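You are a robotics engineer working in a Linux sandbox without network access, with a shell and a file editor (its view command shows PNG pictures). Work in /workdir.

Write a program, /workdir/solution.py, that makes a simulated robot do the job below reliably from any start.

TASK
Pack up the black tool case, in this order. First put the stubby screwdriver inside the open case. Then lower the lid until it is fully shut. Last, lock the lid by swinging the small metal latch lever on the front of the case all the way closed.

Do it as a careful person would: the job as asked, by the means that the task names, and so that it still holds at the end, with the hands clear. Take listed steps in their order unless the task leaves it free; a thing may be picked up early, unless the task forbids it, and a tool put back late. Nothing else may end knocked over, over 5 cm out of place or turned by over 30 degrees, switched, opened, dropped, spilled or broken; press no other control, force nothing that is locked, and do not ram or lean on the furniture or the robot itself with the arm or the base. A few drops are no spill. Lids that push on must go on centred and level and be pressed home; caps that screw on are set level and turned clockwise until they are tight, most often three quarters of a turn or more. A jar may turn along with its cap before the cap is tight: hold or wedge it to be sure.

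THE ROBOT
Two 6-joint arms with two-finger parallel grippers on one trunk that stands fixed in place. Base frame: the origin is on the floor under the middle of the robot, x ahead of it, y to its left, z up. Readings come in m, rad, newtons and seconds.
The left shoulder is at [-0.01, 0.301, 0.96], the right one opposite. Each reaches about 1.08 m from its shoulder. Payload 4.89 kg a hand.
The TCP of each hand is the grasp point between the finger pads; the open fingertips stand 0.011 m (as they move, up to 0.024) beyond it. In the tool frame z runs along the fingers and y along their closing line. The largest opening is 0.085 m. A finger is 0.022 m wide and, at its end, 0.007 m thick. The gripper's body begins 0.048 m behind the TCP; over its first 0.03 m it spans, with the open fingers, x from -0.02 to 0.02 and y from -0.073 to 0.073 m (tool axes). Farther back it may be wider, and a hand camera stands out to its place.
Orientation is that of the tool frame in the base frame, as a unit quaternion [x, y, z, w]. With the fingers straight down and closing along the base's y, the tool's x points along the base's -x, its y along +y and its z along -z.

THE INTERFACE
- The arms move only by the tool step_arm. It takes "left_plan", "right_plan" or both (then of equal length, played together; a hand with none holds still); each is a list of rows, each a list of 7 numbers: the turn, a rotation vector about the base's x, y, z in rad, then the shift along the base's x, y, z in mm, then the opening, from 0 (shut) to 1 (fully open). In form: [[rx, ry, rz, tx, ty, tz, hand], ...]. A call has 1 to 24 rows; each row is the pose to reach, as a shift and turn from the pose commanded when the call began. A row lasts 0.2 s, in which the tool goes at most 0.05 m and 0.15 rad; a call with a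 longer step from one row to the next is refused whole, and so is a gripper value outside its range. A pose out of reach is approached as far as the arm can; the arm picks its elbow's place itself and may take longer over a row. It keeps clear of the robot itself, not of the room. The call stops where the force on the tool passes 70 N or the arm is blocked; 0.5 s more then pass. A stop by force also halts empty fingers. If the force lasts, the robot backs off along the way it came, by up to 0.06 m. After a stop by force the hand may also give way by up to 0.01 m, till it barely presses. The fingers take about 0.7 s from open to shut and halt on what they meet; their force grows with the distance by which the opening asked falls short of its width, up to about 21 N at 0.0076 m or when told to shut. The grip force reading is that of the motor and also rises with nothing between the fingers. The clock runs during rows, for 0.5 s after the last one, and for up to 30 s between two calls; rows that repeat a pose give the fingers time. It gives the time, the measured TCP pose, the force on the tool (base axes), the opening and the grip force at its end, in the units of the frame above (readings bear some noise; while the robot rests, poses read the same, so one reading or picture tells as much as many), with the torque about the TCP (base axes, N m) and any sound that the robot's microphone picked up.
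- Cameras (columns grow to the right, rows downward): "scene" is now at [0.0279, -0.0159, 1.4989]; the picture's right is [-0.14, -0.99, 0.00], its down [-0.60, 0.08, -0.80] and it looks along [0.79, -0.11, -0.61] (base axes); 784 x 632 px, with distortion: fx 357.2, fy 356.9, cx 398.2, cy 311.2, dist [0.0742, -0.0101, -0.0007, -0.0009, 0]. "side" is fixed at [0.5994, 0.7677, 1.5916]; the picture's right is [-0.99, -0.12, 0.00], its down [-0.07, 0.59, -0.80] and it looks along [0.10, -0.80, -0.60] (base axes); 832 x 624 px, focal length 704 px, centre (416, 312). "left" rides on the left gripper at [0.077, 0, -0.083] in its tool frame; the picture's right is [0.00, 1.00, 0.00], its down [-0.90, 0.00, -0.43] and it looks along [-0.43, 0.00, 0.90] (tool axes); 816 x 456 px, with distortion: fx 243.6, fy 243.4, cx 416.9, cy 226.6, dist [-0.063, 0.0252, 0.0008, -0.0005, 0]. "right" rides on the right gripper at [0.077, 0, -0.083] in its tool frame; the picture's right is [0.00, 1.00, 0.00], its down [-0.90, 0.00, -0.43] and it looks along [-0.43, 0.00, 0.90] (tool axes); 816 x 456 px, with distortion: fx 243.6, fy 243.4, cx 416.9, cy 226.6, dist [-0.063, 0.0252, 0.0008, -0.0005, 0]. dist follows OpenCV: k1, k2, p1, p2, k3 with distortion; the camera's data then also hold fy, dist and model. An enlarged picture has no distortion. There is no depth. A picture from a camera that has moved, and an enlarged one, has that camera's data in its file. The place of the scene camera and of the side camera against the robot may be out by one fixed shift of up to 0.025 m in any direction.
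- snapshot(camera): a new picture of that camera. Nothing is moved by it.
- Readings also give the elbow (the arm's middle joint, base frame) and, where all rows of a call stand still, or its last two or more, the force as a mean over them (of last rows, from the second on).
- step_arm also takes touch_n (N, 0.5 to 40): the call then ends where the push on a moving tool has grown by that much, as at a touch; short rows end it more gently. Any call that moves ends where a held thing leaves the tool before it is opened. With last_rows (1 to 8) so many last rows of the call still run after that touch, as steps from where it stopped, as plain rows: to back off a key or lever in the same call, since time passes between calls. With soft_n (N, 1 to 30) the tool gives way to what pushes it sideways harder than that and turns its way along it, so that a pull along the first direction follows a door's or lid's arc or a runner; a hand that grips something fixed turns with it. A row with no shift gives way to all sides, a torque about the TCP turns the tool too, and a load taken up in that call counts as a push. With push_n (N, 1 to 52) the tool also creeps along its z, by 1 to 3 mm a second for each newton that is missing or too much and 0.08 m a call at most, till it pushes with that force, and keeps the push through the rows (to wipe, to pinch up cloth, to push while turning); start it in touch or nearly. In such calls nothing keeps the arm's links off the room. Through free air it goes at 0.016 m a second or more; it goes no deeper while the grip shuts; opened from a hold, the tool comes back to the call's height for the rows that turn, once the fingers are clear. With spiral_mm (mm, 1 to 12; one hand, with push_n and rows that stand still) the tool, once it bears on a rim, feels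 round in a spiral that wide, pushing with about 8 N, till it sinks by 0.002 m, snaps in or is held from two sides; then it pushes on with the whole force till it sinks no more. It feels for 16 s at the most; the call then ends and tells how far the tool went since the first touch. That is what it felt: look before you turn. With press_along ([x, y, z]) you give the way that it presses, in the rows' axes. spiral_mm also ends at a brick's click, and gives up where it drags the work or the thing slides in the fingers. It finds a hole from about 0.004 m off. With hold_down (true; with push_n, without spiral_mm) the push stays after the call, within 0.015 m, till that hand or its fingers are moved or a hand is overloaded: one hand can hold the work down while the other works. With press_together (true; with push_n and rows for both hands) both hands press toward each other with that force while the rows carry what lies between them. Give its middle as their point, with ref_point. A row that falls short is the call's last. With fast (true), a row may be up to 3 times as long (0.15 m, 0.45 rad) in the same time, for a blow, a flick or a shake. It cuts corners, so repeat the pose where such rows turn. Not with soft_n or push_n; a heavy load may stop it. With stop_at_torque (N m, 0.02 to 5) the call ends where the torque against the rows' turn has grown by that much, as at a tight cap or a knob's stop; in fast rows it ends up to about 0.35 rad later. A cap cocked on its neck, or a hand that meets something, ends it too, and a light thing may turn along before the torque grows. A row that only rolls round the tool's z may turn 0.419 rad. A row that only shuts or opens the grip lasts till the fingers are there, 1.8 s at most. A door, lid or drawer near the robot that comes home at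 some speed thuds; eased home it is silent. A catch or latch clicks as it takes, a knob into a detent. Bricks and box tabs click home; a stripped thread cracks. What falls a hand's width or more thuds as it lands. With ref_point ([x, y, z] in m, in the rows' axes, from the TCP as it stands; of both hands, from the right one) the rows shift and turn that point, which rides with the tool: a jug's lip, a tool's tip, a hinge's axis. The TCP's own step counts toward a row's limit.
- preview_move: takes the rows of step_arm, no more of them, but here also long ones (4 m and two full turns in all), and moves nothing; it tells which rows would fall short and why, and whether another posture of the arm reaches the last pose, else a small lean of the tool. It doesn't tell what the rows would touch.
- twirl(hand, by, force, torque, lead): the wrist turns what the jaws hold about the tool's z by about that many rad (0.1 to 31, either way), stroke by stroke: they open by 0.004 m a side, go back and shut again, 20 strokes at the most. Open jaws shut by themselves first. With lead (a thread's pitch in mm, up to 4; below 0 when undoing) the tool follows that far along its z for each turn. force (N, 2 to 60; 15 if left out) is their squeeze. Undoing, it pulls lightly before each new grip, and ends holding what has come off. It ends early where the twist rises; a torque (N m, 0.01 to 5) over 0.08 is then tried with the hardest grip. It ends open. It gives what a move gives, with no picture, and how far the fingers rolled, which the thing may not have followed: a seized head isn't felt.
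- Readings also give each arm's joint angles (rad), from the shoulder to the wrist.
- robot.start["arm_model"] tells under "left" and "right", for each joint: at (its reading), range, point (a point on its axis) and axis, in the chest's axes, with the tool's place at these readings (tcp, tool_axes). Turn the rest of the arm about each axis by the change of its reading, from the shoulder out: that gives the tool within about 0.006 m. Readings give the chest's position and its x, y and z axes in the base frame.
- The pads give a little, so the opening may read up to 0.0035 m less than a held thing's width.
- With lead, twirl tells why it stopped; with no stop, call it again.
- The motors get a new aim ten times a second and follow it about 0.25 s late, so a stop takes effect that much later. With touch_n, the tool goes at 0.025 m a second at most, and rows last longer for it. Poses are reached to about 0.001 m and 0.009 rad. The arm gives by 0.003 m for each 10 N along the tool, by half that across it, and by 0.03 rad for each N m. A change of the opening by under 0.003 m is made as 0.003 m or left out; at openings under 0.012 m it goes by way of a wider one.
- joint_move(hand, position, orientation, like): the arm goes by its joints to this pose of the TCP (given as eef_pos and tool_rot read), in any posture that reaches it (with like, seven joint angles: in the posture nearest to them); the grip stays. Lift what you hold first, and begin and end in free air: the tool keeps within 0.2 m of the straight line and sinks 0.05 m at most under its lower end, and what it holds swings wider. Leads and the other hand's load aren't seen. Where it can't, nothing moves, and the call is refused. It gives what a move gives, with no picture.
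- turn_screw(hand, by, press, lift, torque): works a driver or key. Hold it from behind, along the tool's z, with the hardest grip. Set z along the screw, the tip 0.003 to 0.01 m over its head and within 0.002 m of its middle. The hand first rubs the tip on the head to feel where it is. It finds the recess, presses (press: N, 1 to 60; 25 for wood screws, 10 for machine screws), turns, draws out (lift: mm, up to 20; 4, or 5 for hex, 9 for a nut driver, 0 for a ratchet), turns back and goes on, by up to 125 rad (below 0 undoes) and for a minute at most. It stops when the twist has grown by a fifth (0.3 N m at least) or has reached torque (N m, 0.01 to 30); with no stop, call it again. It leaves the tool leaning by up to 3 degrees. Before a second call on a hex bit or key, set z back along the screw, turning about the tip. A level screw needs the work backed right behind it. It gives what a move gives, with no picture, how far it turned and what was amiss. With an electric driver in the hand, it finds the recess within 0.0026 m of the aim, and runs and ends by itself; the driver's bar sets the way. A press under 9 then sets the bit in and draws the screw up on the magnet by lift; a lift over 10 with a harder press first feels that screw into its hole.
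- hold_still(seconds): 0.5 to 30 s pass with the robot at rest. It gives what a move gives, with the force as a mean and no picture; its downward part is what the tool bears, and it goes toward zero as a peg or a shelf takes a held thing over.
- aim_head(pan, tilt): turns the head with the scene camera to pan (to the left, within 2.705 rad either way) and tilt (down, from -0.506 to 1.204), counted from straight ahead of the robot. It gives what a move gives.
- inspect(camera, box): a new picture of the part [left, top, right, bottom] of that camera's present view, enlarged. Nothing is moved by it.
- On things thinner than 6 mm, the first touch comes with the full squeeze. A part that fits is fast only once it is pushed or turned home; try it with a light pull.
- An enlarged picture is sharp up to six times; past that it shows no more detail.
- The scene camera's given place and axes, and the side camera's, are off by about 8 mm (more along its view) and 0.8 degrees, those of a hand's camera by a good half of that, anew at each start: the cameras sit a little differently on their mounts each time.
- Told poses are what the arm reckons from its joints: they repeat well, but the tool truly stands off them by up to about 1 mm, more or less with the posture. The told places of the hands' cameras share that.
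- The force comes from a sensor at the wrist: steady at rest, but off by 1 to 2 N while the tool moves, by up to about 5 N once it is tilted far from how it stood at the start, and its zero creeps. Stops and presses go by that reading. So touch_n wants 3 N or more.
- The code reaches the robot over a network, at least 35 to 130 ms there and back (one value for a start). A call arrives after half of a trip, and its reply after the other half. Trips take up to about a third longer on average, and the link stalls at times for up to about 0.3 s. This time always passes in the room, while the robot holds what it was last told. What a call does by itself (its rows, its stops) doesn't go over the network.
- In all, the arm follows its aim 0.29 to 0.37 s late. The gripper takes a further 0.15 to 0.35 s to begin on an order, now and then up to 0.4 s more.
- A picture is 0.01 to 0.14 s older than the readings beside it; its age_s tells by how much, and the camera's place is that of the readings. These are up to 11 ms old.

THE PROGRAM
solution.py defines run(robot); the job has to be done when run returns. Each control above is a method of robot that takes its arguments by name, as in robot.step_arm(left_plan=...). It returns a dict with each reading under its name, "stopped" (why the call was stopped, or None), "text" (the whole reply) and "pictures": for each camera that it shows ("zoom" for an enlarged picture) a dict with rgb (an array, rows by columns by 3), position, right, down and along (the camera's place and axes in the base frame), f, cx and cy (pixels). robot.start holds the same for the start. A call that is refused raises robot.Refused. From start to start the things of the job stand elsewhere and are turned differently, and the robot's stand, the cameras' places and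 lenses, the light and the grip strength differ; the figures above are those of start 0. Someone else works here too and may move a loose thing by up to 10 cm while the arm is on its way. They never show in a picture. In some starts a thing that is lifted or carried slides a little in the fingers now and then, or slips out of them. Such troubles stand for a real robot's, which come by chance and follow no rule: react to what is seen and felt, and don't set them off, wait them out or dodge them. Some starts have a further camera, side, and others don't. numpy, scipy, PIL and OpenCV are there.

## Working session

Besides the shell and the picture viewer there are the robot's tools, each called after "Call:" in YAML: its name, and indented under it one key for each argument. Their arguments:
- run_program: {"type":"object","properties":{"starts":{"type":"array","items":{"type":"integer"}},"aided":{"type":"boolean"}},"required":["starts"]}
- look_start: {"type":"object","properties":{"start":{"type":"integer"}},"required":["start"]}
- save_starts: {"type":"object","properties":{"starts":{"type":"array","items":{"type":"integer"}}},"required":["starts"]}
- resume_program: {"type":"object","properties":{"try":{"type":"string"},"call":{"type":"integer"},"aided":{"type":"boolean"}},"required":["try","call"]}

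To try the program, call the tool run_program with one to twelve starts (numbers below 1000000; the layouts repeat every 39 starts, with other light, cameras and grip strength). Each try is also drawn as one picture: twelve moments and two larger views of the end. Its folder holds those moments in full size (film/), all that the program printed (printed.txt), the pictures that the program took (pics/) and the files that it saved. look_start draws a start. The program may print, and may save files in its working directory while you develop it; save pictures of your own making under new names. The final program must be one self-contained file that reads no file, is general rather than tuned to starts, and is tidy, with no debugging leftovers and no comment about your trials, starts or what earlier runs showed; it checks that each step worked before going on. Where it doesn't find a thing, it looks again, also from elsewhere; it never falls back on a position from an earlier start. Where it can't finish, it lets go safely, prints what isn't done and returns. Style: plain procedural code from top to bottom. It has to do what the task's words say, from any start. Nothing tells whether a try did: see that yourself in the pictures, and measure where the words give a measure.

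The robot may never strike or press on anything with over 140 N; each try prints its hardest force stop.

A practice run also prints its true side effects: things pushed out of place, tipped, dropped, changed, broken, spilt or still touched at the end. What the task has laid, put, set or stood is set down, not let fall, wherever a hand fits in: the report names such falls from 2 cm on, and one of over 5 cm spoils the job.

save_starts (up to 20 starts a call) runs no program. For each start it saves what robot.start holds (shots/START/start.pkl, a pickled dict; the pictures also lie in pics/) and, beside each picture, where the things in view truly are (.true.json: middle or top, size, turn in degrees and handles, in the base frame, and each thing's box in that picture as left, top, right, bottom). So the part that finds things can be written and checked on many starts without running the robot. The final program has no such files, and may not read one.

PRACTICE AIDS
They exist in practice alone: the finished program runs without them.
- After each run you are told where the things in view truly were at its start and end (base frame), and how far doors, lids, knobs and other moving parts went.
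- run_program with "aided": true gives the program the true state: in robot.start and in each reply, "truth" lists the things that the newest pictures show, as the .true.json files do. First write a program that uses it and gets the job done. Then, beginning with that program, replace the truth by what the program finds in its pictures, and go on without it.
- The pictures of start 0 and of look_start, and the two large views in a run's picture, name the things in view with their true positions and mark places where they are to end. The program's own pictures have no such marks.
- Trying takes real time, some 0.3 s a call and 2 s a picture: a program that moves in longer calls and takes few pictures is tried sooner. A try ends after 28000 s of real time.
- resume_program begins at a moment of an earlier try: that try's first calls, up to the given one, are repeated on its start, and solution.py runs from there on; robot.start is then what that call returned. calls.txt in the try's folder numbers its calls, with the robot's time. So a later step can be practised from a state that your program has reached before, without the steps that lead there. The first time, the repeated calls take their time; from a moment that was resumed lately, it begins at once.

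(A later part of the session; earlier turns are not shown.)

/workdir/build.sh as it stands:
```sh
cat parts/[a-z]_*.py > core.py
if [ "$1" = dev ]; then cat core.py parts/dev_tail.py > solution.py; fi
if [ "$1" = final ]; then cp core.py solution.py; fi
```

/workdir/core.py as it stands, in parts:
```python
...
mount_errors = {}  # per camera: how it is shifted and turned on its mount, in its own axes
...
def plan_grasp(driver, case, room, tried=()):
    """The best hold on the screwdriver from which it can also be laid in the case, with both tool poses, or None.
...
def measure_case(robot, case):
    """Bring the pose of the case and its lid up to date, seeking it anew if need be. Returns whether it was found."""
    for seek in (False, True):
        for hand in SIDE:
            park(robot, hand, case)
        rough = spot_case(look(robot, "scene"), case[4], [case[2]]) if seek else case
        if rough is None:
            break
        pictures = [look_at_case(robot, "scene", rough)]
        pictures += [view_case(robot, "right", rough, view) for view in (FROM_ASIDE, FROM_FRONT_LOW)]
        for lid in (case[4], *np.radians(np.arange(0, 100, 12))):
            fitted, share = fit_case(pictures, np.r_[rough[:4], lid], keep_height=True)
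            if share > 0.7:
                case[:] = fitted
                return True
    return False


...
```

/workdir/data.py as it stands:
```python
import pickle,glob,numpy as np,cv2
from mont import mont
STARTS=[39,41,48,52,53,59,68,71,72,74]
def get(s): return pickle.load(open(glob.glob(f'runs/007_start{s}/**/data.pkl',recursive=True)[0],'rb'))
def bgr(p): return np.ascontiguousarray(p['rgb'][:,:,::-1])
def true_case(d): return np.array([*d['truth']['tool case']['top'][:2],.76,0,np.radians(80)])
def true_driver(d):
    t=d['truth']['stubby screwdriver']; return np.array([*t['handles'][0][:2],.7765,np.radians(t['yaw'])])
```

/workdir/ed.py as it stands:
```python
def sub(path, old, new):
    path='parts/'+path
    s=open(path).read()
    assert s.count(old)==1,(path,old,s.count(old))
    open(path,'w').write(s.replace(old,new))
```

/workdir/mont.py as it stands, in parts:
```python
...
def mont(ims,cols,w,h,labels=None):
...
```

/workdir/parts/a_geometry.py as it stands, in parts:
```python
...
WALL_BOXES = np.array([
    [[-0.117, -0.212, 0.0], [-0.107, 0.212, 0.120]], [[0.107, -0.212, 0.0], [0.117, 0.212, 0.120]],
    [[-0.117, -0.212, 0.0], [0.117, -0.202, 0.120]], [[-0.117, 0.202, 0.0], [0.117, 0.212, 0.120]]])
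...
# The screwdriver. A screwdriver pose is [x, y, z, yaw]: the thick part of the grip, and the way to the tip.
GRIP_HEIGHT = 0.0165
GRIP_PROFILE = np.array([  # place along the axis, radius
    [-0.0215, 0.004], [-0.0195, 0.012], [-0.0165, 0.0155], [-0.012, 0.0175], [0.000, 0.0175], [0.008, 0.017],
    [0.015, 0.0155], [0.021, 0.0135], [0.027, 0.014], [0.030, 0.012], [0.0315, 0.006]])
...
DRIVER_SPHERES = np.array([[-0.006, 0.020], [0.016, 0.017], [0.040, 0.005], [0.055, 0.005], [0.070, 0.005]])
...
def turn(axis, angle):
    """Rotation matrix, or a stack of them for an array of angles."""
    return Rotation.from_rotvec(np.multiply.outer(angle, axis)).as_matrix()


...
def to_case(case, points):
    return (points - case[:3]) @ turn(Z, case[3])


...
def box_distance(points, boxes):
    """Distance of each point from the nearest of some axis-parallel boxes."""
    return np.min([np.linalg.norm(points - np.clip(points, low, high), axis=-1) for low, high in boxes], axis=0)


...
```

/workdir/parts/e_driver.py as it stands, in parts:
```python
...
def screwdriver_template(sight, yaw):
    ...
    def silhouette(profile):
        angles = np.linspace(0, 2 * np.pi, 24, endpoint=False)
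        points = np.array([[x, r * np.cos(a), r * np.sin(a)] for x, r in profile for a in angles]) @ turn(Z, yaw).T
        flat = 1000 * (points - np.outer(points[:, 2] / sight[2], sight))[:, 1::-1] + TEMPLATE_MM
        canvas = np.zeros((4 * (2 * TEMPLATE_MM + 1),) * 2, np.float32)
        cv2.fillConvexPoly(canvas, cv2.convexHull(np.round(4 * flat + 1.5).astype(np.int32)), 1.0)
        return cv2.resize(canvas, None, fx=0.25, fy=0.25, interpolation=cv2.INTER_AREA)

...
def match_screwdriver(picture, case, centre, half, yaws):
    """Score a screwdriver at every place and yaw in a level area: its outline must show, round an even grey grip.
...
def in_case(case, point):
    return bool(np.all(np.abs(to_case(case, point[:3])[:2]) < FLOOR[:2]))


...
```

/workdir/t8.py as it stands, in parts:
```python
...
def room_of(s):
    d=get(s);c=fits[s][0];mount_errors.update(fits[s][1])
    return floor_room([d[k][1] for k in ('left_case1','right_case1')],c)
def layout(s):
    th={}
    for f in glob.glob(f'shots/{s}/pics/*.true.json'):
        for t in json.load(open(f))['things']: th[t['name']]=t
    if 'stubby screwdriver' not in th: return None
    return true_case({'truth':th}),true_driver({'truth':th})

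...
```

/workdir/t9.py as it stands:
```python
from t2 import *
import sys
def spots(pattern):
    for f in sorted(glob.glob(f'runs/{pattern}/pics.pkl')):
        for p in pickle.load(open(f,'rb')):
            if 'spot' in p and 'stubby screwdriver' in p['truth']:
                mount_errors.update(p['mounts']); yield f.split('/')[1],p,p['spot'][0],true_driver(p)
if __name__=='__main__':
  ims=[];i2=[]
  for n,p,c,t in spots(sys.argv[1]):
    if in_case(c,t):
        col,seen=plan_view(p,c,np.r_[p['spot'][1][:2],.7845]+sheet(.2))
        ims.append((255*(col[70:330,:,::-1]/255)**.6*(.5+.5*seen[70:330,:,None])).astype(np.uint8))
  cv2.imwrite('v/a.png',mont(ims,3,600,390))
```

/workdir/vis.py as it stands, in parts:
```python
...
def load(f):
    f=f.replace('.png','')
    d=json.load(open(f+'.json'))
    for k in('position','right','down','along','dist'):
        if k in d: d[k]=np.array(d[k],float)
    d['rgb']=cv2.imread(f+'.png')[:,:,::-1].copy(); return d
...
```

```bash
cd /workdir && sed -i 's/FROM_FRONT_LOW/FROM_FRONT/' parts/g_survey.py; python3 -m pyflakes core.py; for s in 14 32; do sed -n '/^stow_screw/,/^shut_lid/p' runs/011_start$s/log.txt | cut -c1-150 | grep -v 'spot_screwdriver (\|fit_case ('; done
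```

```text
stow_screwdriver 
  find_screwdriver 
    81.1 R 20  [ 0.4498 -0.6196  1.2497] F [0.0, 0.4, 0.3] w 0.0  
    -> [0.7455 0.4703 0.7772 2.4086] 0.00/0.55 0.00/0.36 0.00/0.21 cpu 7.1
    92.2 L 15  [0.7583 0.4526 0.9859] F [-0.6, -0.2, 0.1] w 0.0853  
    -> [0.7465 0.4703 0.7772 2.2689] 0.00/0.64 0.00/0.20 0.00/0.19 cpu 2.3
  -> [0.7465 0.4703 0.7772 2.2689]  cpu 9.8
  plan_grasp 
  -> left/grip pitch0 lean0 skew-0 depth9 cost0.0 lay[ 0.7802 -0.0298  0.7941] lean0  cpu 0.4
  pick_up 
    101.3 L 24  [0.7462 0.4697 0.8656] F [0.1, -0.2, 0.5] w 0.0584  
    102.6 L 3  [0.7461 0.4698 0.8657] F [-0.5, 0.1, 0.7] w 0.0584  
    -> [0.7455 0.4713 0.7772 2.2689] 0.00/0.50 0.00/0.15 0.00/0.17 cpu 1.4
    105.4 L 3  [0.7461 0.4698 0.8657] F [-0.2, 0.1, 0.4] w 0.0584  
    TRUTH ['stubby screwdriver', 131.0, 64, [[0.794, 0.524, 0.778]]]
    110.5 L 22 T4 [0.7457 0.4711 0.7867] F [-0.2, 0.7, 0.5] w 0.0584  
    112.6 L 3  [0.7457 0.4711 0.7867] F [-0.5, 0.5, 0.5] w 0.0  
    114.7 L 3  [0.7457 0.4711 0.7867] F [-0.4, 0.1, 0.4] w 0.058  
    117.0 L 8  [0.7456 0.4715 0.8267] F [-0.1, 0.2, -0.1] w 0.058  
  -> False  cpu 1.6
  find_screwdriver 
    120.4 L 10  [0.6518 0.5197 1.027 ] F [-0.9, -0.9, -0.1] w 0.0853  
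    -> [0.7946 0.5245 0.7772 2.4086] 0.00/0.51 0.00/0.21 0.00/0.20 cpu 2.4
  -> [0.7946 0.5245 0.7772 2.4086]  cpu 2.5
  plan_grasp 
  -> left/grip pitch0 lean0 skew-0 depth9 cost0.0 lay[ 0.7802 -0.0298  0.7941] lean0  cpu 0.3
  pick_up 
    126.5 L 10  [0.7947 0.524  0.8654] F [-0.4, 0.4, 0.2] w 0.0584  
    -> [0.7926 0.5255 0.7772 2.3736] 0.00/0.45 0.00/0.24 0.00/0.10 cpu 2.1
    130.0 L 3  [0.7947 0.5241 0.8655] F [-0.4, 0.2, 0.3] w 0.0584  
    135.1 L 22 T4 [0.7926 0.5251 0.7866] F [-0.6, -0.2, 0.0] w 0.0584  
    136.8 L 3  [0.7927 0.5252 0.7868] F [-0.6, 0.0, 0.5] w 0.0359  
    TRUTH ['stubby screwdriver', 131.0, 65, [[0.794, 0.524, 0.818]]]
    139.1 L 8  [0.7927 0.5252 0.8271] F [-0.5, 0.2, -1.7] w 0.0359  
  -> True  cpu 2.2
  carry 
    TRUTH ['stubby screwdriver', 121.0, 166, [[0.803, 0.222, 0.776]]]
    142.6 L 20  [0.7501 0.1548 0.9602] F [-0.7, 0.4, -0.3] w 0.0 stopped in row 14 (left hand): the held thing left the tool {'heard': 'thud'}
  -> False  cpu 0.1
  find_screwdriver 
    TRUTH ['stubby screwdriver', 121.0, 166, [[0.803, 0.222, 0.776]]]
    145.9 L 8  [0.7074 0.2293 1.0344] F [-0.5, 0.0, -0.2] w 0.0853  
    -> [0.8041 0.2238 0.7772 2.1642] 0.00/0.46 0.00/0.28 0.00/0.29 cpu 2.6
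  -> [0.8041 0.2238 0.7772 2.1642]  cpu 2.8
  measure_case 
    153.1 L 18  [0.4499 0.6199 1.2495] F [-0.4, -1.0, -0.7] w 0.0853  
stow_screwdriver 
  find_screwdriver 
    85.9 R 19  [ 0.45   -0.62    1.2496] F [-0.1, 0.8, -0.3] w 0.0  
    -> [1.0294 0.2013 0.7768 4.2935] 0.00/0.46 0.00/0.28 0.00/0.20 cpu 7.5
    99.5 L 24  [0.8854 0.237  1.0013] F [-0.8, 1.0, 1.6] w 0.0853  
    101.5 L 6  [0.9428 0.1872 0.9688] F [-1.4, 1.0, 1.8] w 0.0853  
    -> [1.0274 0.2013 0.7768 4.4331] 0.00/0.54 0.00/0.38 0.00/0.13 cpu 3.2
  -> [1.0274 0.2013 0.7768 4.4331]  cpu 11.1
  plan_grasp 
  -> left/grip pitch10 lean16 skew19 depth17 cost10.0 lay[ 0.8473 -0.1435  0.8009] lean-20  cpu 0.2
  pick_up 
    TRUTH ['stubby screwdriver', -117.0, 4, [[1.079, 0.164, 0.776]]]
    108.2 L 8  [0.9954 0.2037 0.8685] F [-0.9, 0.3, 1.4] w 0.0583  
      TRUTH ['stubby screwdriver', -117.0, 0, [[1.08, 0.163, 0.776]]]
    -> [1.0744 0.1523 0.7768 0.8029] 0.00/0.38 0.00/0.06 0.00/0.09 cpu 1.4
  -> False  cpu 1.5
  find_screwdriver 
    112.9 L 9  [0.9189 0.1709 1.0351] F [0.0, 0.8, 2.3] w 0.0853  
    -> [1.0804 0.1627 0.7768 4.1888] 0.00/0.60 0.00/0.18 0.00/0.42 cpu 2.6
  -> [1.0804 0.1627 0.7768 4.1888]  cpu 2.7
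  plan_grasp 
  -> left/shaft pitch0 lean36 skew0 depth19 cost16.8 lay[ 0.8338 -0.1129  0.8023] lean-20  cpu 0.2
  pick_up 
    119.3 L 9  [1.0046 0.1486 0.8568] F [-0.3, 1.1, 1.4] w 0.0583  
    -> [1.0814 0.1607 0.7768 4.119 ] 0.00/0.62 0.00/0.38 0.00/0.51 cpu 1.1
    122.6 L 3  [1.0046 0.1487 0.8569] F [-0.5, 1.0, 1.4] w 0.0192  
    127.8 L 22 T4 [1.0444 0.1245 0.7916] F [-0.7, 1.5, 0.9] w 0.0192  
    TRUTH ['stubby screwdriver', -110.0, 3, [[1.078, 0.164, 0.777]]]
    129.6 L 3  [1.0444 0.1245 0.7919] F [-1.0, 1.3, 1.9] w 0.0  
    131.3 L 3  [1.0444 0.1245 0.7918] F [-0.5, 1.0, 1.5] w 0.0189  
    133.7 L 8  [1.024  0.1364 0.8239] F [-0.3, 1.7, 1.7] w 0.0189  
  -> False  cpu 1.2
  find_screwdriver 
    137.6 L 10  [0.9138 0.1531 1.0246] F [-0.4, 1.1, 1.5] w 0.0853  
    -> [1.078  0.1644 0.7768 4.3633] 0.00/0.56 0.00/0.20 0.00/0.25 cpu 2.9
  -> [1.078  0.1644 0.7768 4.3633]  cpu 3.0
  plan_grasp 
  -> left/shaft pitch0 lean36 skew0 depth19 cost24.1 lay[ 0.8338 -0.1129  0.8023] lean-20  cpu 0.2
  pick_up 
    144.2 L 9  [1.0066 0.1372 0.8566] F [-0.8, 1.2, 2.3] w 0.0583  
    -> [1.078  0.1624 0.7768 4.3284] 0.00/0.61 0.00/0.29 0.00/0.17 cpu 1.1
    147.7 L 3  [1.0066 0.1371 0.8567] F [-1.0, 1.2, 1.6] w 0.0192  
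    152.9 L 22 T4 [1.049  0.1193 0.7915] F [-1.7, 1.6, 2.5] w 0.0192  
    TRUTH ['stubby screwdriver', -99.0, 4, [[1.074, 0.164, 0.778]]]
    154.7 L 3  [1.0489 0.1193 0.7923] F [-1.5, 0.7, 2.8] w 0.0 stopped in row 3 (left hand): the held thing left the tool 
    TRUTH ['stubby screwdriver', -96.0, 0, [[1.074, 0.165, 0.776]]]
    156.7 L 3  [1.0488 0.1193 0.7921] F [-1.5, 1.1, 2.1] w 0.0189  
    158.8 L 7  [1.0266 0.1271 0.8245] F [-0.7, 1.2, 1.4] w 0.0189  
  -> False  cpu 1.2
  find_screwdriver 
    163.2 L 10  [0.9264 0.1581 1.0275] F [-0.1, 1.1, 1.7] w 0.0853  
    -> [1.0746 0.1641 0.7768 4.5379] 0.00/0.54 0.00/0.28 0.00/0.22 cpu 2.8
  -> [1.0746 0.1641 0.7768 4.5379]  cpu 3.0
  plan_grasp 
  -> left/shaft pitch-10 lean36 skew-0 depth21 cost34.8 lay[ 0.8105 -0.1248  0.8047] lean-10  cpu 0.2
  pick_up 
    169.8 L 9  [1.0114 0.1413 0.8569] F [-0.5, 1.8, 2.0] w 0.058  
    -> [1.0756 0.1621 0.7768 4.468 ] 0.00/0.54 0.00/0.18 0.00/0.15 cpu 2.0
    174.1 L 3  [1.0114 0.1413 0.857 ] F [-0.9, 1.5, 2.2] w 0.0192  
    179.3 L 22 T4 [1.0524 0.1195 0.793 ] F [-1.3, 1.7, 2.1] w 0.0192  
    TRUTH ['stubby screwdriver', -93.0, 5, [[1.073, 0.164, 0.778]]]
    181.1 L 3  [1.0524 0.1195 0.7933] F [-1.6, 1.8, 2.4] w 0.0  
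    TRUTH ['stubby screwdriver', -89.0, 0, [[1.072, 0.165, 0.776]]]
    182.8 L 3  [1.0524 0.1195 0.7933] F [-1.5, 2.1, 1.7] w 0.0189  
    185.0 L 7  [1.0309 0.1304 0.8247] F [-0.4, 0.7, 1.3] w 0.0189  
  -> False  cpu 2.2
  find_screwdriver 
    188.9 L 10  [0.9311 0.1605 1.0275] F [-0.5, 0.7, 0.7] w 0.0853  
    -> [1.0729 0.1634 0.7768 4.6426] 0.00/0.54 0.00/0.21 0.00/0.25 cpu 2.5
  -> [1.0729 0.1634 0.7768 4.6426]  cpu 2.6
  plan_grasp 
  -> left/shaft pitch-10 lean36 skew0 depth21 cost42.4 lay[ 0.8105 -0.1248  0.8047] lean-10  cpu 0.2
  pick_up 
    195.2 L 10  [1.0118 0.135  0.8564] F [-1.0, 1.1, 2.8] w 0.0583  
    -> [1.0739 0.1624 0.7768 4.7124] 0.00/0.53 0.00/0.23 0.00/0.16 cpu 1.0
    198.6 L 3  [1.0119 0.1351 0.8565] F [-1.1, 0.9, 2.3] w 0.0192  
    203.9 L 23 T4 [1.0626 0.1169 0.7935] F [-0.6, 2.3, 2.2] w 0.0192  
    TRUTH ['stubby screwdriver', -75.0, 1, [[1.07, 0.164, 0.777]]]
    205.9 L 3  [1.0626 0.1168 0.7938] F [-0.8, 1.9, 2.6] w 0.0  
    207.7 L 3  [1.0626 0.1168 0.7937] F [-0.3, 2.2, 2.6] w 0.0189  
    209.9 L 7  [1.04   0.1256 0.8251] F [0.0, 1.3, 1.3] w 0.0189  
  -> False  cpu 1.1
  find_screwdriver 
    213.5 L 10  [0.9397 0.1554 1.0273] F [-0.6, 0.2, 1.3] w 0.0853  
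    -> [1.071  0.1626 0.7768 4.9567] 0.00/0.51 0.00/0.23 0.00/0.23 cpu 3.4
  -> [1.071  0.1626 0.7768 4.9567]  cpu 3.5
  plan_grasp 
  -> left/grip pitch-50 lean4 skew-20 depth17 cost7.3 lay[ 0.7826 -0.1174  0.7955] lean0  cpu 0.4
  pick_up 
    222.5 L 17  [1.026  0.2214 0.8391] F [-0.1, 2.4, 1.3] w 0.0583  
    -> None 0.00/0.20 0.00/0.18 0.00/0.18 cpu 1.7
  -> False  cpu 1.9
  find_screwdriver 
    230.1 L 20  [0.9295 0.2114 1.0298] F [0.0, 0.1, 1.7] w 0.0853  
    -> [1.071  0.1624 0.7768 4.9567] 0.00/0.51 0.00/0.14 0.00/0.13 cpu 3.6
  -> [1.071  0.1624 0.7768 4.9567]  cpu 3.8
  plan_grasp 
  -> left/grip pitch-50 lean4 skew-20 depth17 cost14.3 lay[ 0.7826 -0.1174  0.7955] lean0  cpu 0.4
  pick_up 
    239.7 L 20  [1.0256 0.2211 0.8387] F [-0.4, 1.7, 1.4] w 0.0583  
    -> None 0.00/0.18 0.00/0.18 0.00/0.18 cpu 1.7
  -> False  cpu 1.8
  find_screwdriver 
    247.2 L 20  [0.9296 0.2109 1.0299] F [-0.7, 0.7, 1.7] w 0.0853  
    -> [1.0706 0.1631 0.7768 4.9567] 0.00/0.51 0.00/0.15 0.00/0.15 cpu 3.0
  -> [1.0706 0.1631 0.7768 4.9567]  cpu 3.2
  plan_grasp 
  -> left/grip pitch-50 lean4 skew-20 depth17 cost21.3 lay[ 0.7826 -0.1174  0.7955] lean0  cpu 0.2
  pick_up 
    255.9 L 20  [1.0255 0.2225 0.8387] F [0.6, 2.6, 1.6] w 0.0583  
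    -> None 0.00/0.19 0.00/0.17 0.00/0.16 cpu 1.1
  -> False  cpu 1.3
  find_screwdriver 
    262.9 L 21  [0.9282 0.2119 1.03  ] F [-0.5, 0.2, 1.4] w 0.0853  
    -> [1.0705 0.1625 0.7768 4.9567] 0.00/0.52 0.00/0.14 0.00/0.12 cpu 4.2
  -> [1.0705 0.1625 0.7768 4.9567]  cpu 4.3
-> False  cpu 51.5
273.2 L 24  [0.5049 0.5735 1.2245] F [0.4, 0.2, 0.4] w 0.0853  
275.2 L 6  [0.4498 0.6205 1.2501] F [1.1, -0.3, 0.5] w 0.0853  
python3.13: No module named pyflakes
```

View /workdir/runs/011_start14/film.png

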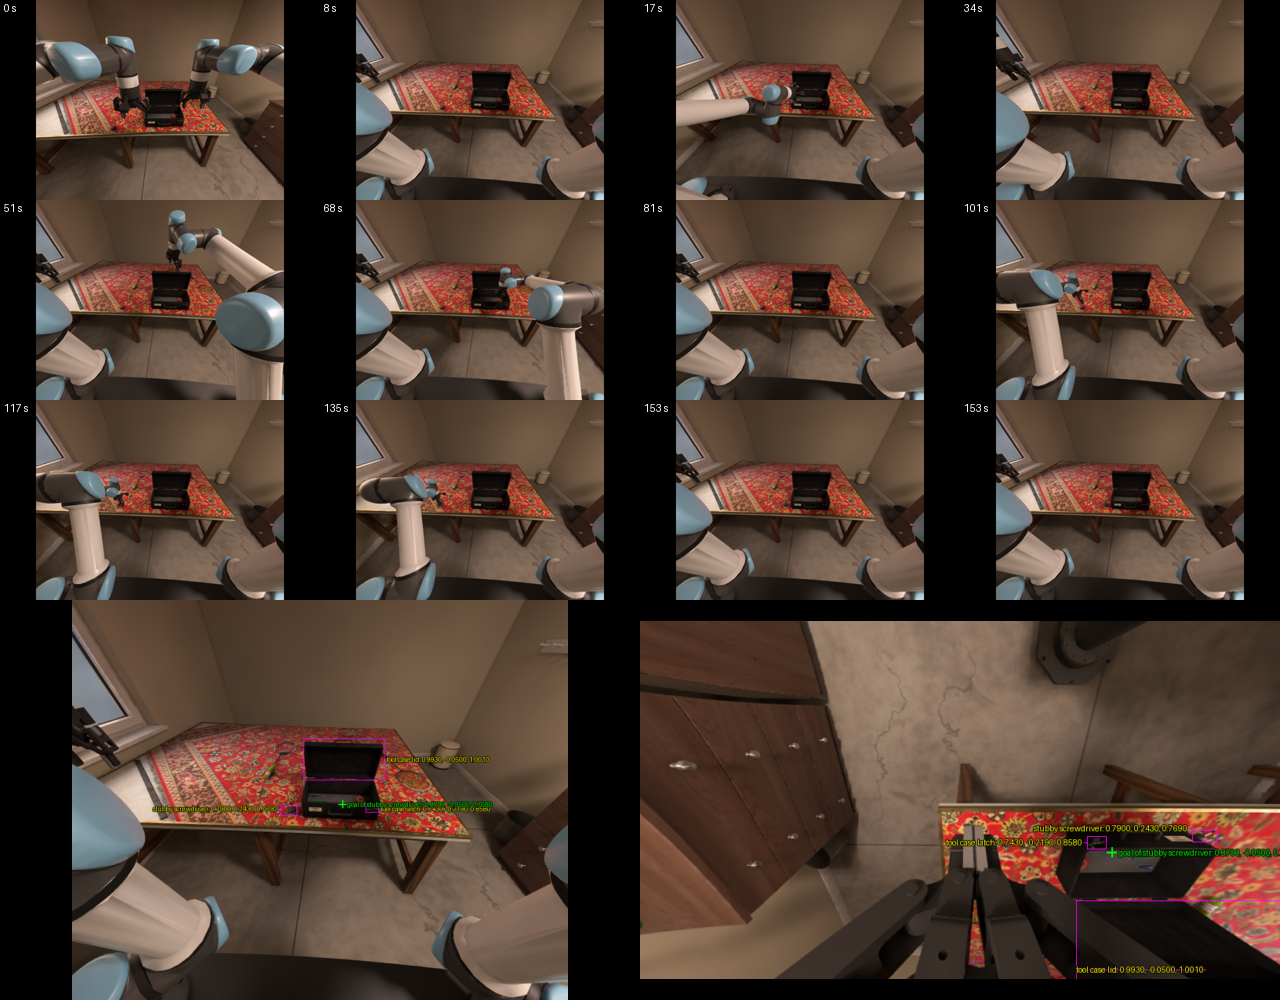

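```bash
cd /workdir && sh build.sh dev && cat t8.py t13.py; python3 - <<'EOF'
import glob,re,numpy as np
for f in sorted(glob.glob('runs/0[01]*/log.txt')):
    L=open(f).read().split('\n');prev=None;held=False
    for l in L:
        m=re.search(r"TRUTH \['stubby screwdriver', (-?[\d.]+), (\d+), \[\[([-\d.]+), ([-\d.]+), ([-\d.]+)",l)
        if m:
            v=np.array(list(map(float,m.groups())))
            if prev is not None and v[4]<.781 and prev[4]<.781 and np.hypot(*(v-prev)[2:4])>.02:
                print(f.split('/')[1],prev,v,'shift %.3f'%np.hypot(*(v-prev)[2:4]),'r %.3f -> %.3f'%(np.hypot(prev[2]-.06,prev[3]-.42),np.hypot(v[2]-.06,v[3]-.42)))
            prev=v
EOF
```

```text
from t2 import *
import json,sys
fits=pickle.load(open('fits.pkl','rb'))
def room_of(s):
    d=get(s);c=fits[s][0];mount_errors.update(fits[s][1])
    return floor_room([d[k][1] for k in ('left_case1','right_case1')],c)
def layout(s):
    th={}
    for f in glob.glob(f'shots/{s}/pics/*.true.json'):
        for t in json.load(open(f))['things']: th[t['name']]=t
    if 'stubby screwdriver' not in th: return None
    return true_case({'truth':th}),true_driver({'truth':th})

def describe(h,c,room):
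    if h is None: return 'NONE'
    (p,R),(q,S),hand=h['grasp'],h['laying'],h['hand'];ls=loaded_spheres(h)
    P,RR=free_way(hand,(p-HOVER*R[:,2],R),(q+HOVER*Z,S),ls,c,lowest=.2)
    return '%s %s pitch %3.0f lean %3.0f depth %.0f clr %3.0f cost %.1f | lay %s lean %3.0f clr %.0f cost %.1f | way %d %.0f %d'%(hand,'shaft' if h['along'] else 'grip',np.degrees(h['pitch']),np.degrees(np.arcsin(R[2,1])),h['depth']*1000,1000*clearance(hand,p[None],R[None],hand_spheres(h['opening']),c)[0],h['cost'],
      to_case(c,q)[:2]*100,np.degrees(np.arcsin(S[2,1])),1000*clearance(hand,q[None],S[None],ls,c)[0],plan_laying(hand,h,c,room)[0],len(P),1000*clearance(hand,P,RR,ls,c).min(),(~reachable(hand,P,RR)).sum())
if __name__=='__main__':
  room=room_of(39)
  for s in [int(a) for a in sys.argv[1:]]:
    c,d=layout(s);t0=time.time();h=plan_grasp(d,c,room);t1=time.time()
    print(s,c[:2]*100,(d-c[:4])[:2]*100,describe(h,c,room),'%.1f'%(t1-t0))
from t8 import *
room=room_of(39)
def row(c,x,y):
    out=[]
    for yaw in range(0,360,30):
        h=plan_grasp(np.r_[c[0]+x,c[1]+y,.7765,np.radians(yaw)],c,room)
        out.append(' -- ' if h is None else '%s%3.0f'%(('s' if h['along'] else 'g') if h['hand']=='left' else ('S' if h['along'] else 'G'),h['cost']))
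    print('case %.2f rel %.2f %.3f'%(c[0],x,y),' '.join(out),flush=True)
if __name__=='__main__':
  c=np.array([.87,-.15,.76,0,np.radians(80)])
  for d in (.02,.03,.04): row(c,0.03,.211+d)
  c[0]=.97
  row(c,0.03,.251);row(c,.1,.35);row(c,.16,.33)
009_start17 [-90.      0.      0.9     0.176   0.776] [-86.     22.      0.943   0.225   0.776] shift 0.065 r 0.875 -> 0.904
009_start18 [23.     0.     1.     0.251  0.776] [26.     0.     1.039  0.213  0.776] shift 0.054 r 0.955 -> 1.001
009_start18 [26.     1.     1.039  0.213  0.776] [27.    22.     1.014  0.196  0.776] shift 0.030 r 1.001 -> 0.980
009_start2 [17.     0.     0.928  0.152  0.776] [15.     0.     0.865  0.153  0.776] shift 0.063 r 0.908 -> 0.848
009_start4 [9.    0.    0.78  0.201 0.776] [-3.    22.     0.772  0.107  0.776] shift 0.094 r 0.753 -> 0.778
009_start8 [97.     0.     0.853  0.311  0.776] [96.     0.     0.875  0.229  0.776] shift 0.085 r 0.800 -> 0.837
011_start14 [131.      0.      0.745   0.471   0.776] [131.     64.      0.794   0.524   0.778] shift 0.072 r 0.687 -> 0.741
011_start19 [115.      0.      0.801   0.156   0.776] [123.     64.      0.872   0.195   0.778] shift 0.081 r 0.787 -> 0.843
011_start32 [-103.       0.       1.027    0.202    0.776] [-117.       4.       1.079    0.164    0.776] shift 0.064 r 0.991 -> 1.051
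```

```bash
cd /workdir && cat > t17.py <<'EOF'
from t8 import *
from multiprocessing import Pool
room=room_of(39)
def job(s):
    l=layout(s)
    if l is None: return s,None
    c,d=l;rng=np.random.default_rng(s);out=[]
    while len(out)<12:
        a=rng.uniform(0,6.283);m=rng.uniform(.05,.1)
        e=d+[m*np.cos(a),m*np.sin(a),0,rng.uniform(-.26,.26)]
        pts=e[:3]+np.outer(DRIVER_SPHERES[:,0],turn(Z,e[3])@X)
        if (box_distance(to_case(c,pts),np.array([[[-.117,-.212,0],[.117,.212,.12]]]))-DRIVER_SPHERES[:,1]).min()<.003: continue
        h=plan_grasp(e,c,room)
        r=np.hypot(e[0]-.06,e[1]-.42);w=box_distance(to_case(c,e[:3]),WALL_BOXES)
        out.append((r,w,None if h is None else (h['along'],h['cost'],np.degrees(h['pitch']),np.degrees(np.arcsin(h['grasp'][1][2,1]))),e,c))
    return s,(np.hypot(d[0]-.06,d[1]-.42),out)
if __name__=='__main__':
    res=dict(Pool(2).map(job,range(39)));pickle.dump(res,open('moved.pkl','wb'))
    for s,v in res.items():
        if v: print(s,'%.2f'%v[0],' '.join(('--(%.2f,%.2f)'%(r,w) if h is None else 's%.0f(%.2f,%.2f)'%(h[3],r,w) if h[0] else 'g%.0f'%h[1]) for r,w,h,_,_ in v[1]))
        else: print(s,'unknown')
EOF
OMP_NUM_THREADS=1 OPENBLAS_NUM_THREADS=1 timeout 570 python3 t17.py
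```

```text
0 0.94 g6 s32(1.03,0.16) g3 g8 g6 g2 g1 g4 g2 s32(1.02,0.14) g4 g4
1 0.72 g0 g0 g0 g0 g0 g0 g0 g0 g0 g0 g0 g0
2 0.91 g0 g1 g0 s-32(0.89,0.02) g0 g0 g1 g0 g11 g0 g6 g1
3 0.81 g0 g0 g0 g0 g0 g0 g0 g0 g0 g0 g0 g0
4 0.75 g0 g2 g2 g0 g0 g0 g1 g1 g0 g1 g0 g0
5 0.86 g1 g1 g1 g1 g1 g1 g1 g1 g1 g1 g1 g1
6 0.85 g0 g0 g0 g0 g1 g0 g0 g0 g0 g0 g0 g0
7 0.77 g0 g0 g0 g0 g0 g0 g0 g0 g0 g0 g0 g0
8 0.80 g1 g1 g4 g4 g1 g1 g3 g1 g1 g1 g2 g1
9 0.97 g1 s40(1.05,0.06) g1 g0 g3 g3 g3 g13 s-32(1.01,0.07) g5 g2 g1
10 0.87 g0 g0 g11 g0 g0 g0 g0 g1 g0 g0 g0 g0
11 0.93 g3 g6 g5 g1 g3 s16(0.97,0.04) g8 g1 g0 s24(0.98,0.05) g0 g9
12 0.83 g0 g0 g9 g0 g0 g0 g3 g0 g22 g0 g1 g11
13 0.83 g0 g0 g0 g0 g0 g0 g0 g0 g0 g0 g0 g0
14 0.69 g0 g0 g0 g0 g0 g0 g0 g0 g0 g0 g0 g0
15 0.83 g0 g11 g6 s-28(0.90,0.03) s-28(0.79,0.03) g0 g0 g0 g0 g27 g0 g0
16 0.85 g0 g0 g1 g0 g0 g1 g0 g0 g0 g0 g0 g0
17 0.87 g0 g0 g2 g0 g1 g1 g1 g1 g2 g0 g0 g0
18 0.96 g1 g4 g1 g1 g6 g2 g1 g1 g1 g1 g1 g2
19 0.79 g0 g0 g0 g0 g6 g0 g0 g2 g0 g0 g2 g0
20 0.94 g0 g11 g1 g1 g0 g0 g0 g0 g0 g14 g0 g0
21 0.94 g2 g12 g0 g0 g7 g0 g4 g0 g0 g0 g2 g0
22 0.69 g0 g0 g0 g0 g0 g0 g0 g0 g0 g0 g0 g0
23 0.91 g1 g2 g1 g1 g4 g1 g1 g1 g2 g1 g3 g4
24 0.82 g1 g0 g1 g1 g1 g0 g1 g1 g1 g1 g1 g1
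25 0.75 g0 g0 g0 g0 g0 g0 g0 g0 g0 g0 g0 g0
26 0.77 g0 g0 g0 g0 g0 g0 g0 g0 g0 g0 g0 g0
27 0.85 g0 g0 g0 g0 g0 g0 g0 g0 g0 g0 g0 g1
28 0.80 g0 g0 g0 g0 g0 g0 g0 g0 g0 g0 g0 g0
29 0.84 g0 g0 g0 g0 g1 g0 g1 g0 g0 g0 g0 g0
30 0.72 g0 g0 g0 g0 g3 g0 g0 g0 g0 g0 g0 g0
31 0.79 g0 g0 g0 g0 g0 g0 g0 g0 g0 g0 g0 g0
32 0.99 s28(1.02,0.21) g2 --(1.07,0.14) g2 g1 g1 s36(1.05,0.16) s32(1.04,0.12) s32(1.04,0.17) g1 --(1.07,0.12) s40(1.06,0.15)
33 0.75 g0 g0 g0 g0 g0 g0 s24(0.82,0.03) g0 g0 g0 g0 g0
34 0.81 g0 g0 g0 g0 g0 g0 g12 g0 g0 g1 g1 g2
35 0.96 g0 g1 g0 g2 g2 g1 g0 g0 g1 g1 g0 g0
36 0.75 g0 g0 g0 g0 g0 g0 g0 g0 g0 g0 g0 g0
37 0.60 g0 g0 g0 g0 g0 g0 g0 g0 g0 g0 g0 g0
38 0.81 g0 g0 g0 g0 g0 g0 g0 g0 g0 g0 g0 g0
```

```bash
cd /workdir && cat > t18.py <<'EOF'
from t2 import *
ims=[]
for s,idx in ((14,[-3,-2,-1]),(32,[-3,-2,12])):
    P=[p for p in pickle.load(open(f'runs/011_start{s}/pics.pkl','rb'))]
    Q=[p for p in P if 'spot' in p]
    for i in idx:
        p=Q[i] if i<0 else P[i]
        ims.append((255*(bgr(p)/255.)**.7).astype(np.uint8))
cv2.imwrite('v/a.png',mont(ims,3,600,500))
EOF
python3 t18.py; grep -h "stubby" runs/011_start14/log.txt | tail -2; python3 -c "
import pickle
P=pickle.load(open('runs/011_start14/pics.pkl','rb'))
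print(P[0]['truth']['stubby screwdriver']);print(P[-1]['truth']['stubby screwdriver'])"
```

```text
    TRUTH ['stubby screwdriver', 121.0, 166, [[0.803, 0.222, 0.776]]]
    TRUTH ['stubby screwdriver', 121.0, 166, [[0.803, 0.222, 0.776]]]
{'name': 'stubby screwdriver', 'centre': [0.728, 0.491, 0.776], 'size': [0.095, 0.036, 0.033], 'yaw': 131.0, 'tilt': 0, 'foot_top_z': [0.76, 0.793], 'handles': [[0.745, 0.471, 0.776]]}
{'name': 'stubby screwdriver', 'centre': [0.79, 0.243, 0.769], 'size': [0.095, 0.036, 0.033], 'yaw': 121.0, 'tilt': 166, 'foot_top_z': [0.742, 0.797], 'handles': [[0.803, 0.222, 0.776]]}
```

View /workdir/v/a.png

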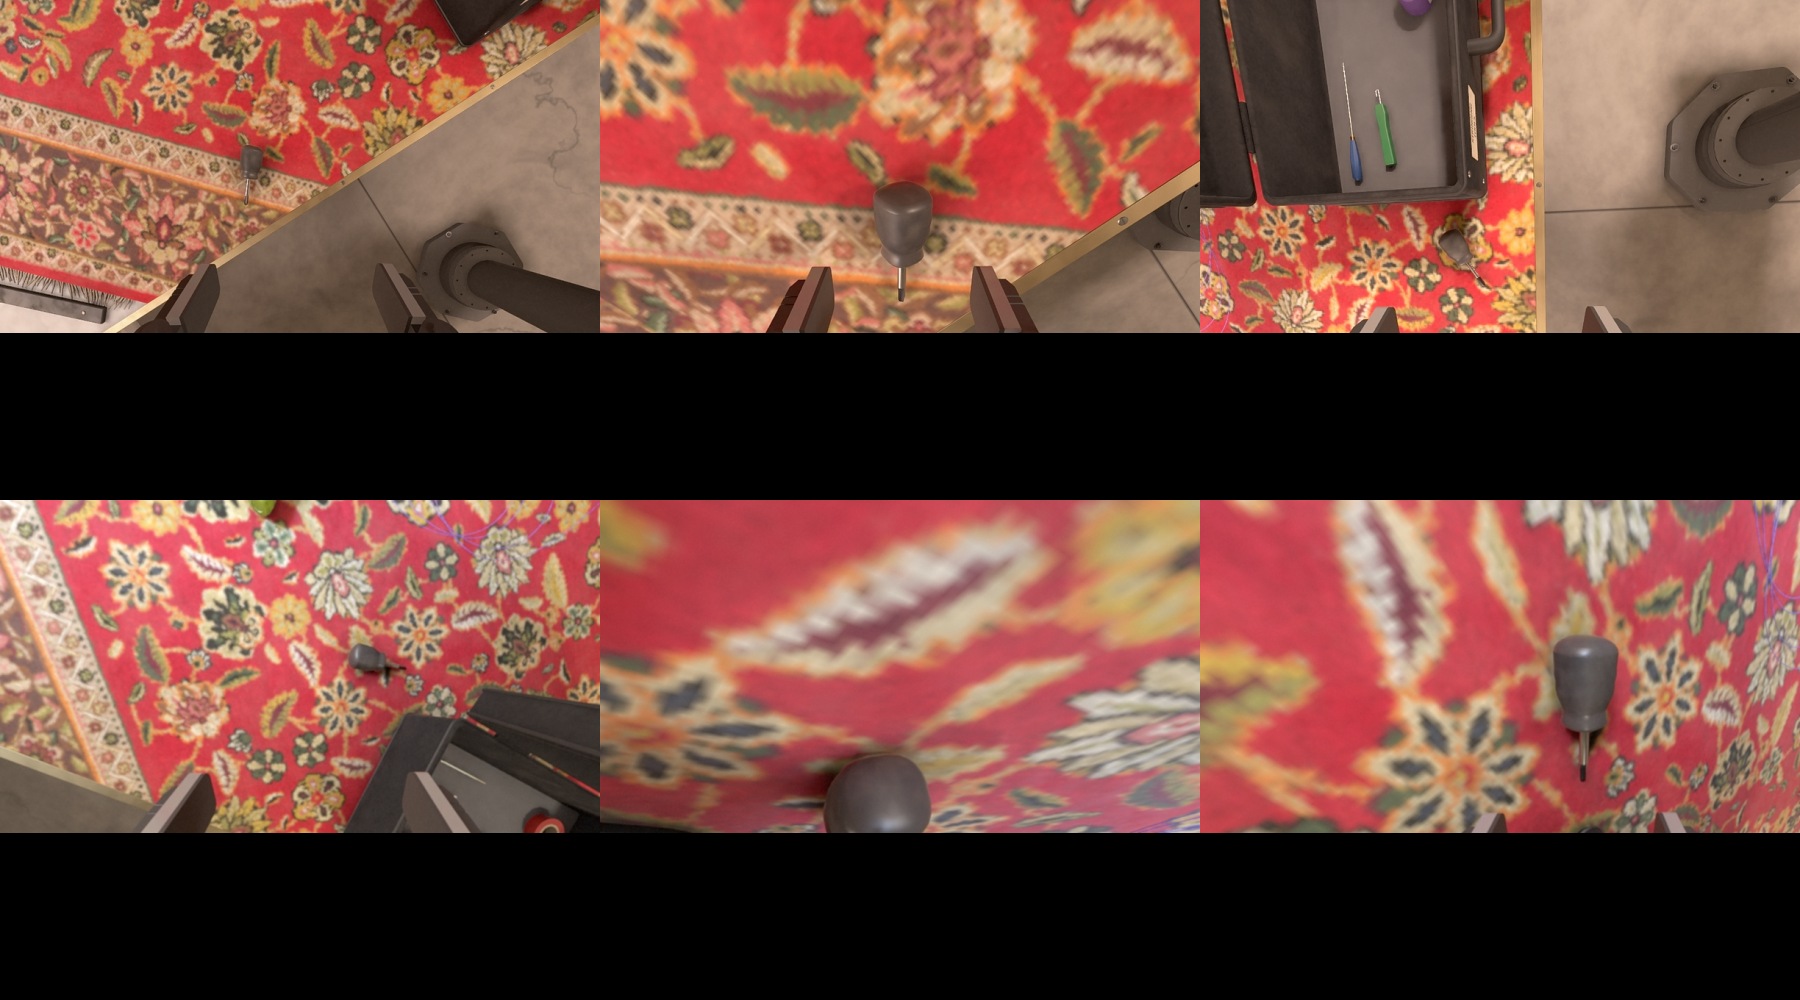

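```bash
cd /workdir && python3 - <<'EOF'
from ed import sub
sub('a_geometry.py','''GRIP_HEIGHT = 0.0165
''','''GRIP_HEIGHT = 0.0165
DRIVER_DIP = np.radians(7)  # the grip tapers, so the tip points down a little
''')
sub('e_driver.py','''        points = np.array([[x, r * np.cos(a), r * np.sin(a)] for x, r in profile for a in angles]) @ turn(Z, yaw).T
''','''        points = np.array([[x, r * np.cos(a), r * np.sin(a)] for x, r in profile for a in angles])
        points = points @ (turn(Z, yaw) @ turn(Y, DRIVER_DIP)).T
''')
EOF
sh build.sh dev; cat > t19.py <<'EOF'
from t9 import *
from multiprocessing import Pool
S=[]
for pat in ('009*','010*','011*'):
  for n,p,c,t in spots(pat):
    if n.startswith('011'): c=c+[.09,0,0,0,0]
    if np.abs(t[:2]-p['spot'][1][:2]).max()<p['spot'][2]-.01:
        if in_case(c,t): t[2]+=.008
        S.append((n,p,c,t))
def job(dip):
    core.DRIVER_DIP=np.radians(dip);out={}
    for n,p,c,t in S:
        mount_errors.update(p['mounts'])
        s,q=match_screwdriver(p,c,t[:3],.012,t[3]+np.radians(np.arange(-12,13,1.5)))
        b=q[np.unravel_index(s.argmax(),s.shape)]
        k='scene' if p['camera']=='scene' else 'near' if p['spot'][2]<.05 else 'case' if in_case(c,t) else 'over'
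        out.setdefault(k,[]).append([s.max()*100,*((b-t)[:3]@turn(Z,t[3]))[:2]*1000,np.degrees(b[3]-t[3])])
    return '\n'.join('%d %s n%d mean %s sd %s p10 %.0f'%(dip,k,len(v),np.mean(v,0),np.std(v,0),np.percentile(np.array(v)[:,0],10)) for k,v in out.items())
if __name__=='__main__':
    for r in Pool(2).map(job,[0,4,7,10]): print(r)
EOF
OMP_NUM_THREADS=1 python3 t19.py
```

```text
0 scene n22 mean [48.5 -0.2 -0.4  1. ] sd [6.8 1.4 1.4 6.3] p10 39
0 over n46 mean [53.1  0.5  0.   0. ] sd [5.9 1.  1.1 2.9] p10 46
0 near n39 mean [50.4  1.7  0.7 -0.4] sd [13.4  4.   1.9  3.4] p10 40
0 case n18 mean [48.2 -0.2 -0.1  0.1] sd [4.7 1.  0.7 2. ] p10 44
4 scene n22 mean [51.4 -0.3 -0.3  0.1] sd [6.9 1.1 1.5 3. ] p10 42
4 over n46 mean [53.3  0.5  0.1  0. ] sd [6.2 1.  1.2 2.4] p10 46
4 near n39 mean [51.6  1.5  0.6  0.5] sd [12.9  3.3  1.9  3.6] p10 42
4 case n18 mean [48.4 -0.2 -0.2 -0.2] sd [4.8 0.9 0.6 1.6] p10 44
7 scene n22 mean [53.4 -0.1 -0.4 -0.7] sd [7.3 0.9 1.4 1.3] p10 44
7 over n46 mean [53.5  0.5  0.   0.1] sd [6.2 1.1 1.  1.9] p10 45
7 near n39 mean [52.7  1.3  0.5  0.6] sd [11.5  2.8  1.6  2.8] p10 45
7 case n18 mean [48.6 -0.1 -0.2 -0. ] sd [4.7 0.9 0.7 1.2] p10 44
10 scene n22 mean [53.1  0.3 -0.4 -1.5] sd [7.  1.5 1.4 2.6] p10 44
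10 over n46 mean [53.7  0.6  0.1 -0.1] sd [6.  1.1 1.1 1.9] p10 46
10 near n39 mean [53.7  1.6  0.7  0.7] sd [10.4  3.6  2.1  2.9] p10 45
10 case n18 mean [48.9 -0.1 -0.1 -0.1] sd [4.6 0.9 0.8 1.3] p10 45
```

```bash
cd /workdir && python3 -c "
import pickle
s=pickle.load(open('shots/0/start.pkl','rb'));m=s['arm_model']['left'];print(m if not isinstance(m,dict) else {k:v for k,v in m.items()})"; python3 - <<'EOF'
import json,glob,collections
names=collections.defaultdict(list)
for s in range(39):
    th={}
    for f in glob.glob(f'/workdir/shots/{s}/pics/*.true.json'):
        for t in json.load(open(f))['things']: th[t['name']]=t
    for n,t in th.items(): names[n].append((s,t))
for n,v in names.items(): print(n,len(v),{k:x for k,x in v[0][1].items() if k in('centre','size','top')})
EOF
```

```text
{'at': [0.5311, -0.06283, 0.0, 1.35891, 1.29608, 1.56975, 0.53233], 'range': [[-2.96706, 2.96706], [-1.65806, 1.95477], [0.0, 0.0], [0.03491, 2.86234], [-1.15192, 4.76475], [-2.96706, 2.96706], [-3.05433, 3.05433]], 'point': [[0.06, 0.42, 0.0], [-0.0099, 0.301, 0.0], [-0.0099, 0.301, 0.0], [0.0334, 0.4275, 0.4242], [0.3588, 0.2364, 0.5305], [0.2944, 0.1269, 0.5305], [0.3806, 0.0761, 0.4305]], 'axis': [[0.0, 0.0, -1.0], [0.5065, 0.8623, 0.0], [0.0, 0.0, 0.0], [0.5065, 0.8623, 0.0], [-0.5065, -0.8623, 0.0], [0.8623, -0.5065, 0.0], [0.0005, 0.0009, 1.0]], 'slides': [False, False, False, False, False, False, False], 'tcp': [0.3805, 0.076, 0.2885], 'tool_axes': [[-1.0, -0.0012, 0.0005], [-0.0012, 1.0, -0.0009], [-0.0005, -0.0009, -1.0]]}
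stubby screwdriver 39 {'centre': [0.99, 0.236, 0.776], 'size': [0.095, 0.036, 0.033]}
tool case 39 {'top': [0.97, -0.15, 0.768], 'size': [0.404, 0.214]}
tool case lid 39 {'centre': [1.093, -0.15, 1.001]}
tool case latch 39 {'centre': [0.843, -0.319, 0.858]}
```

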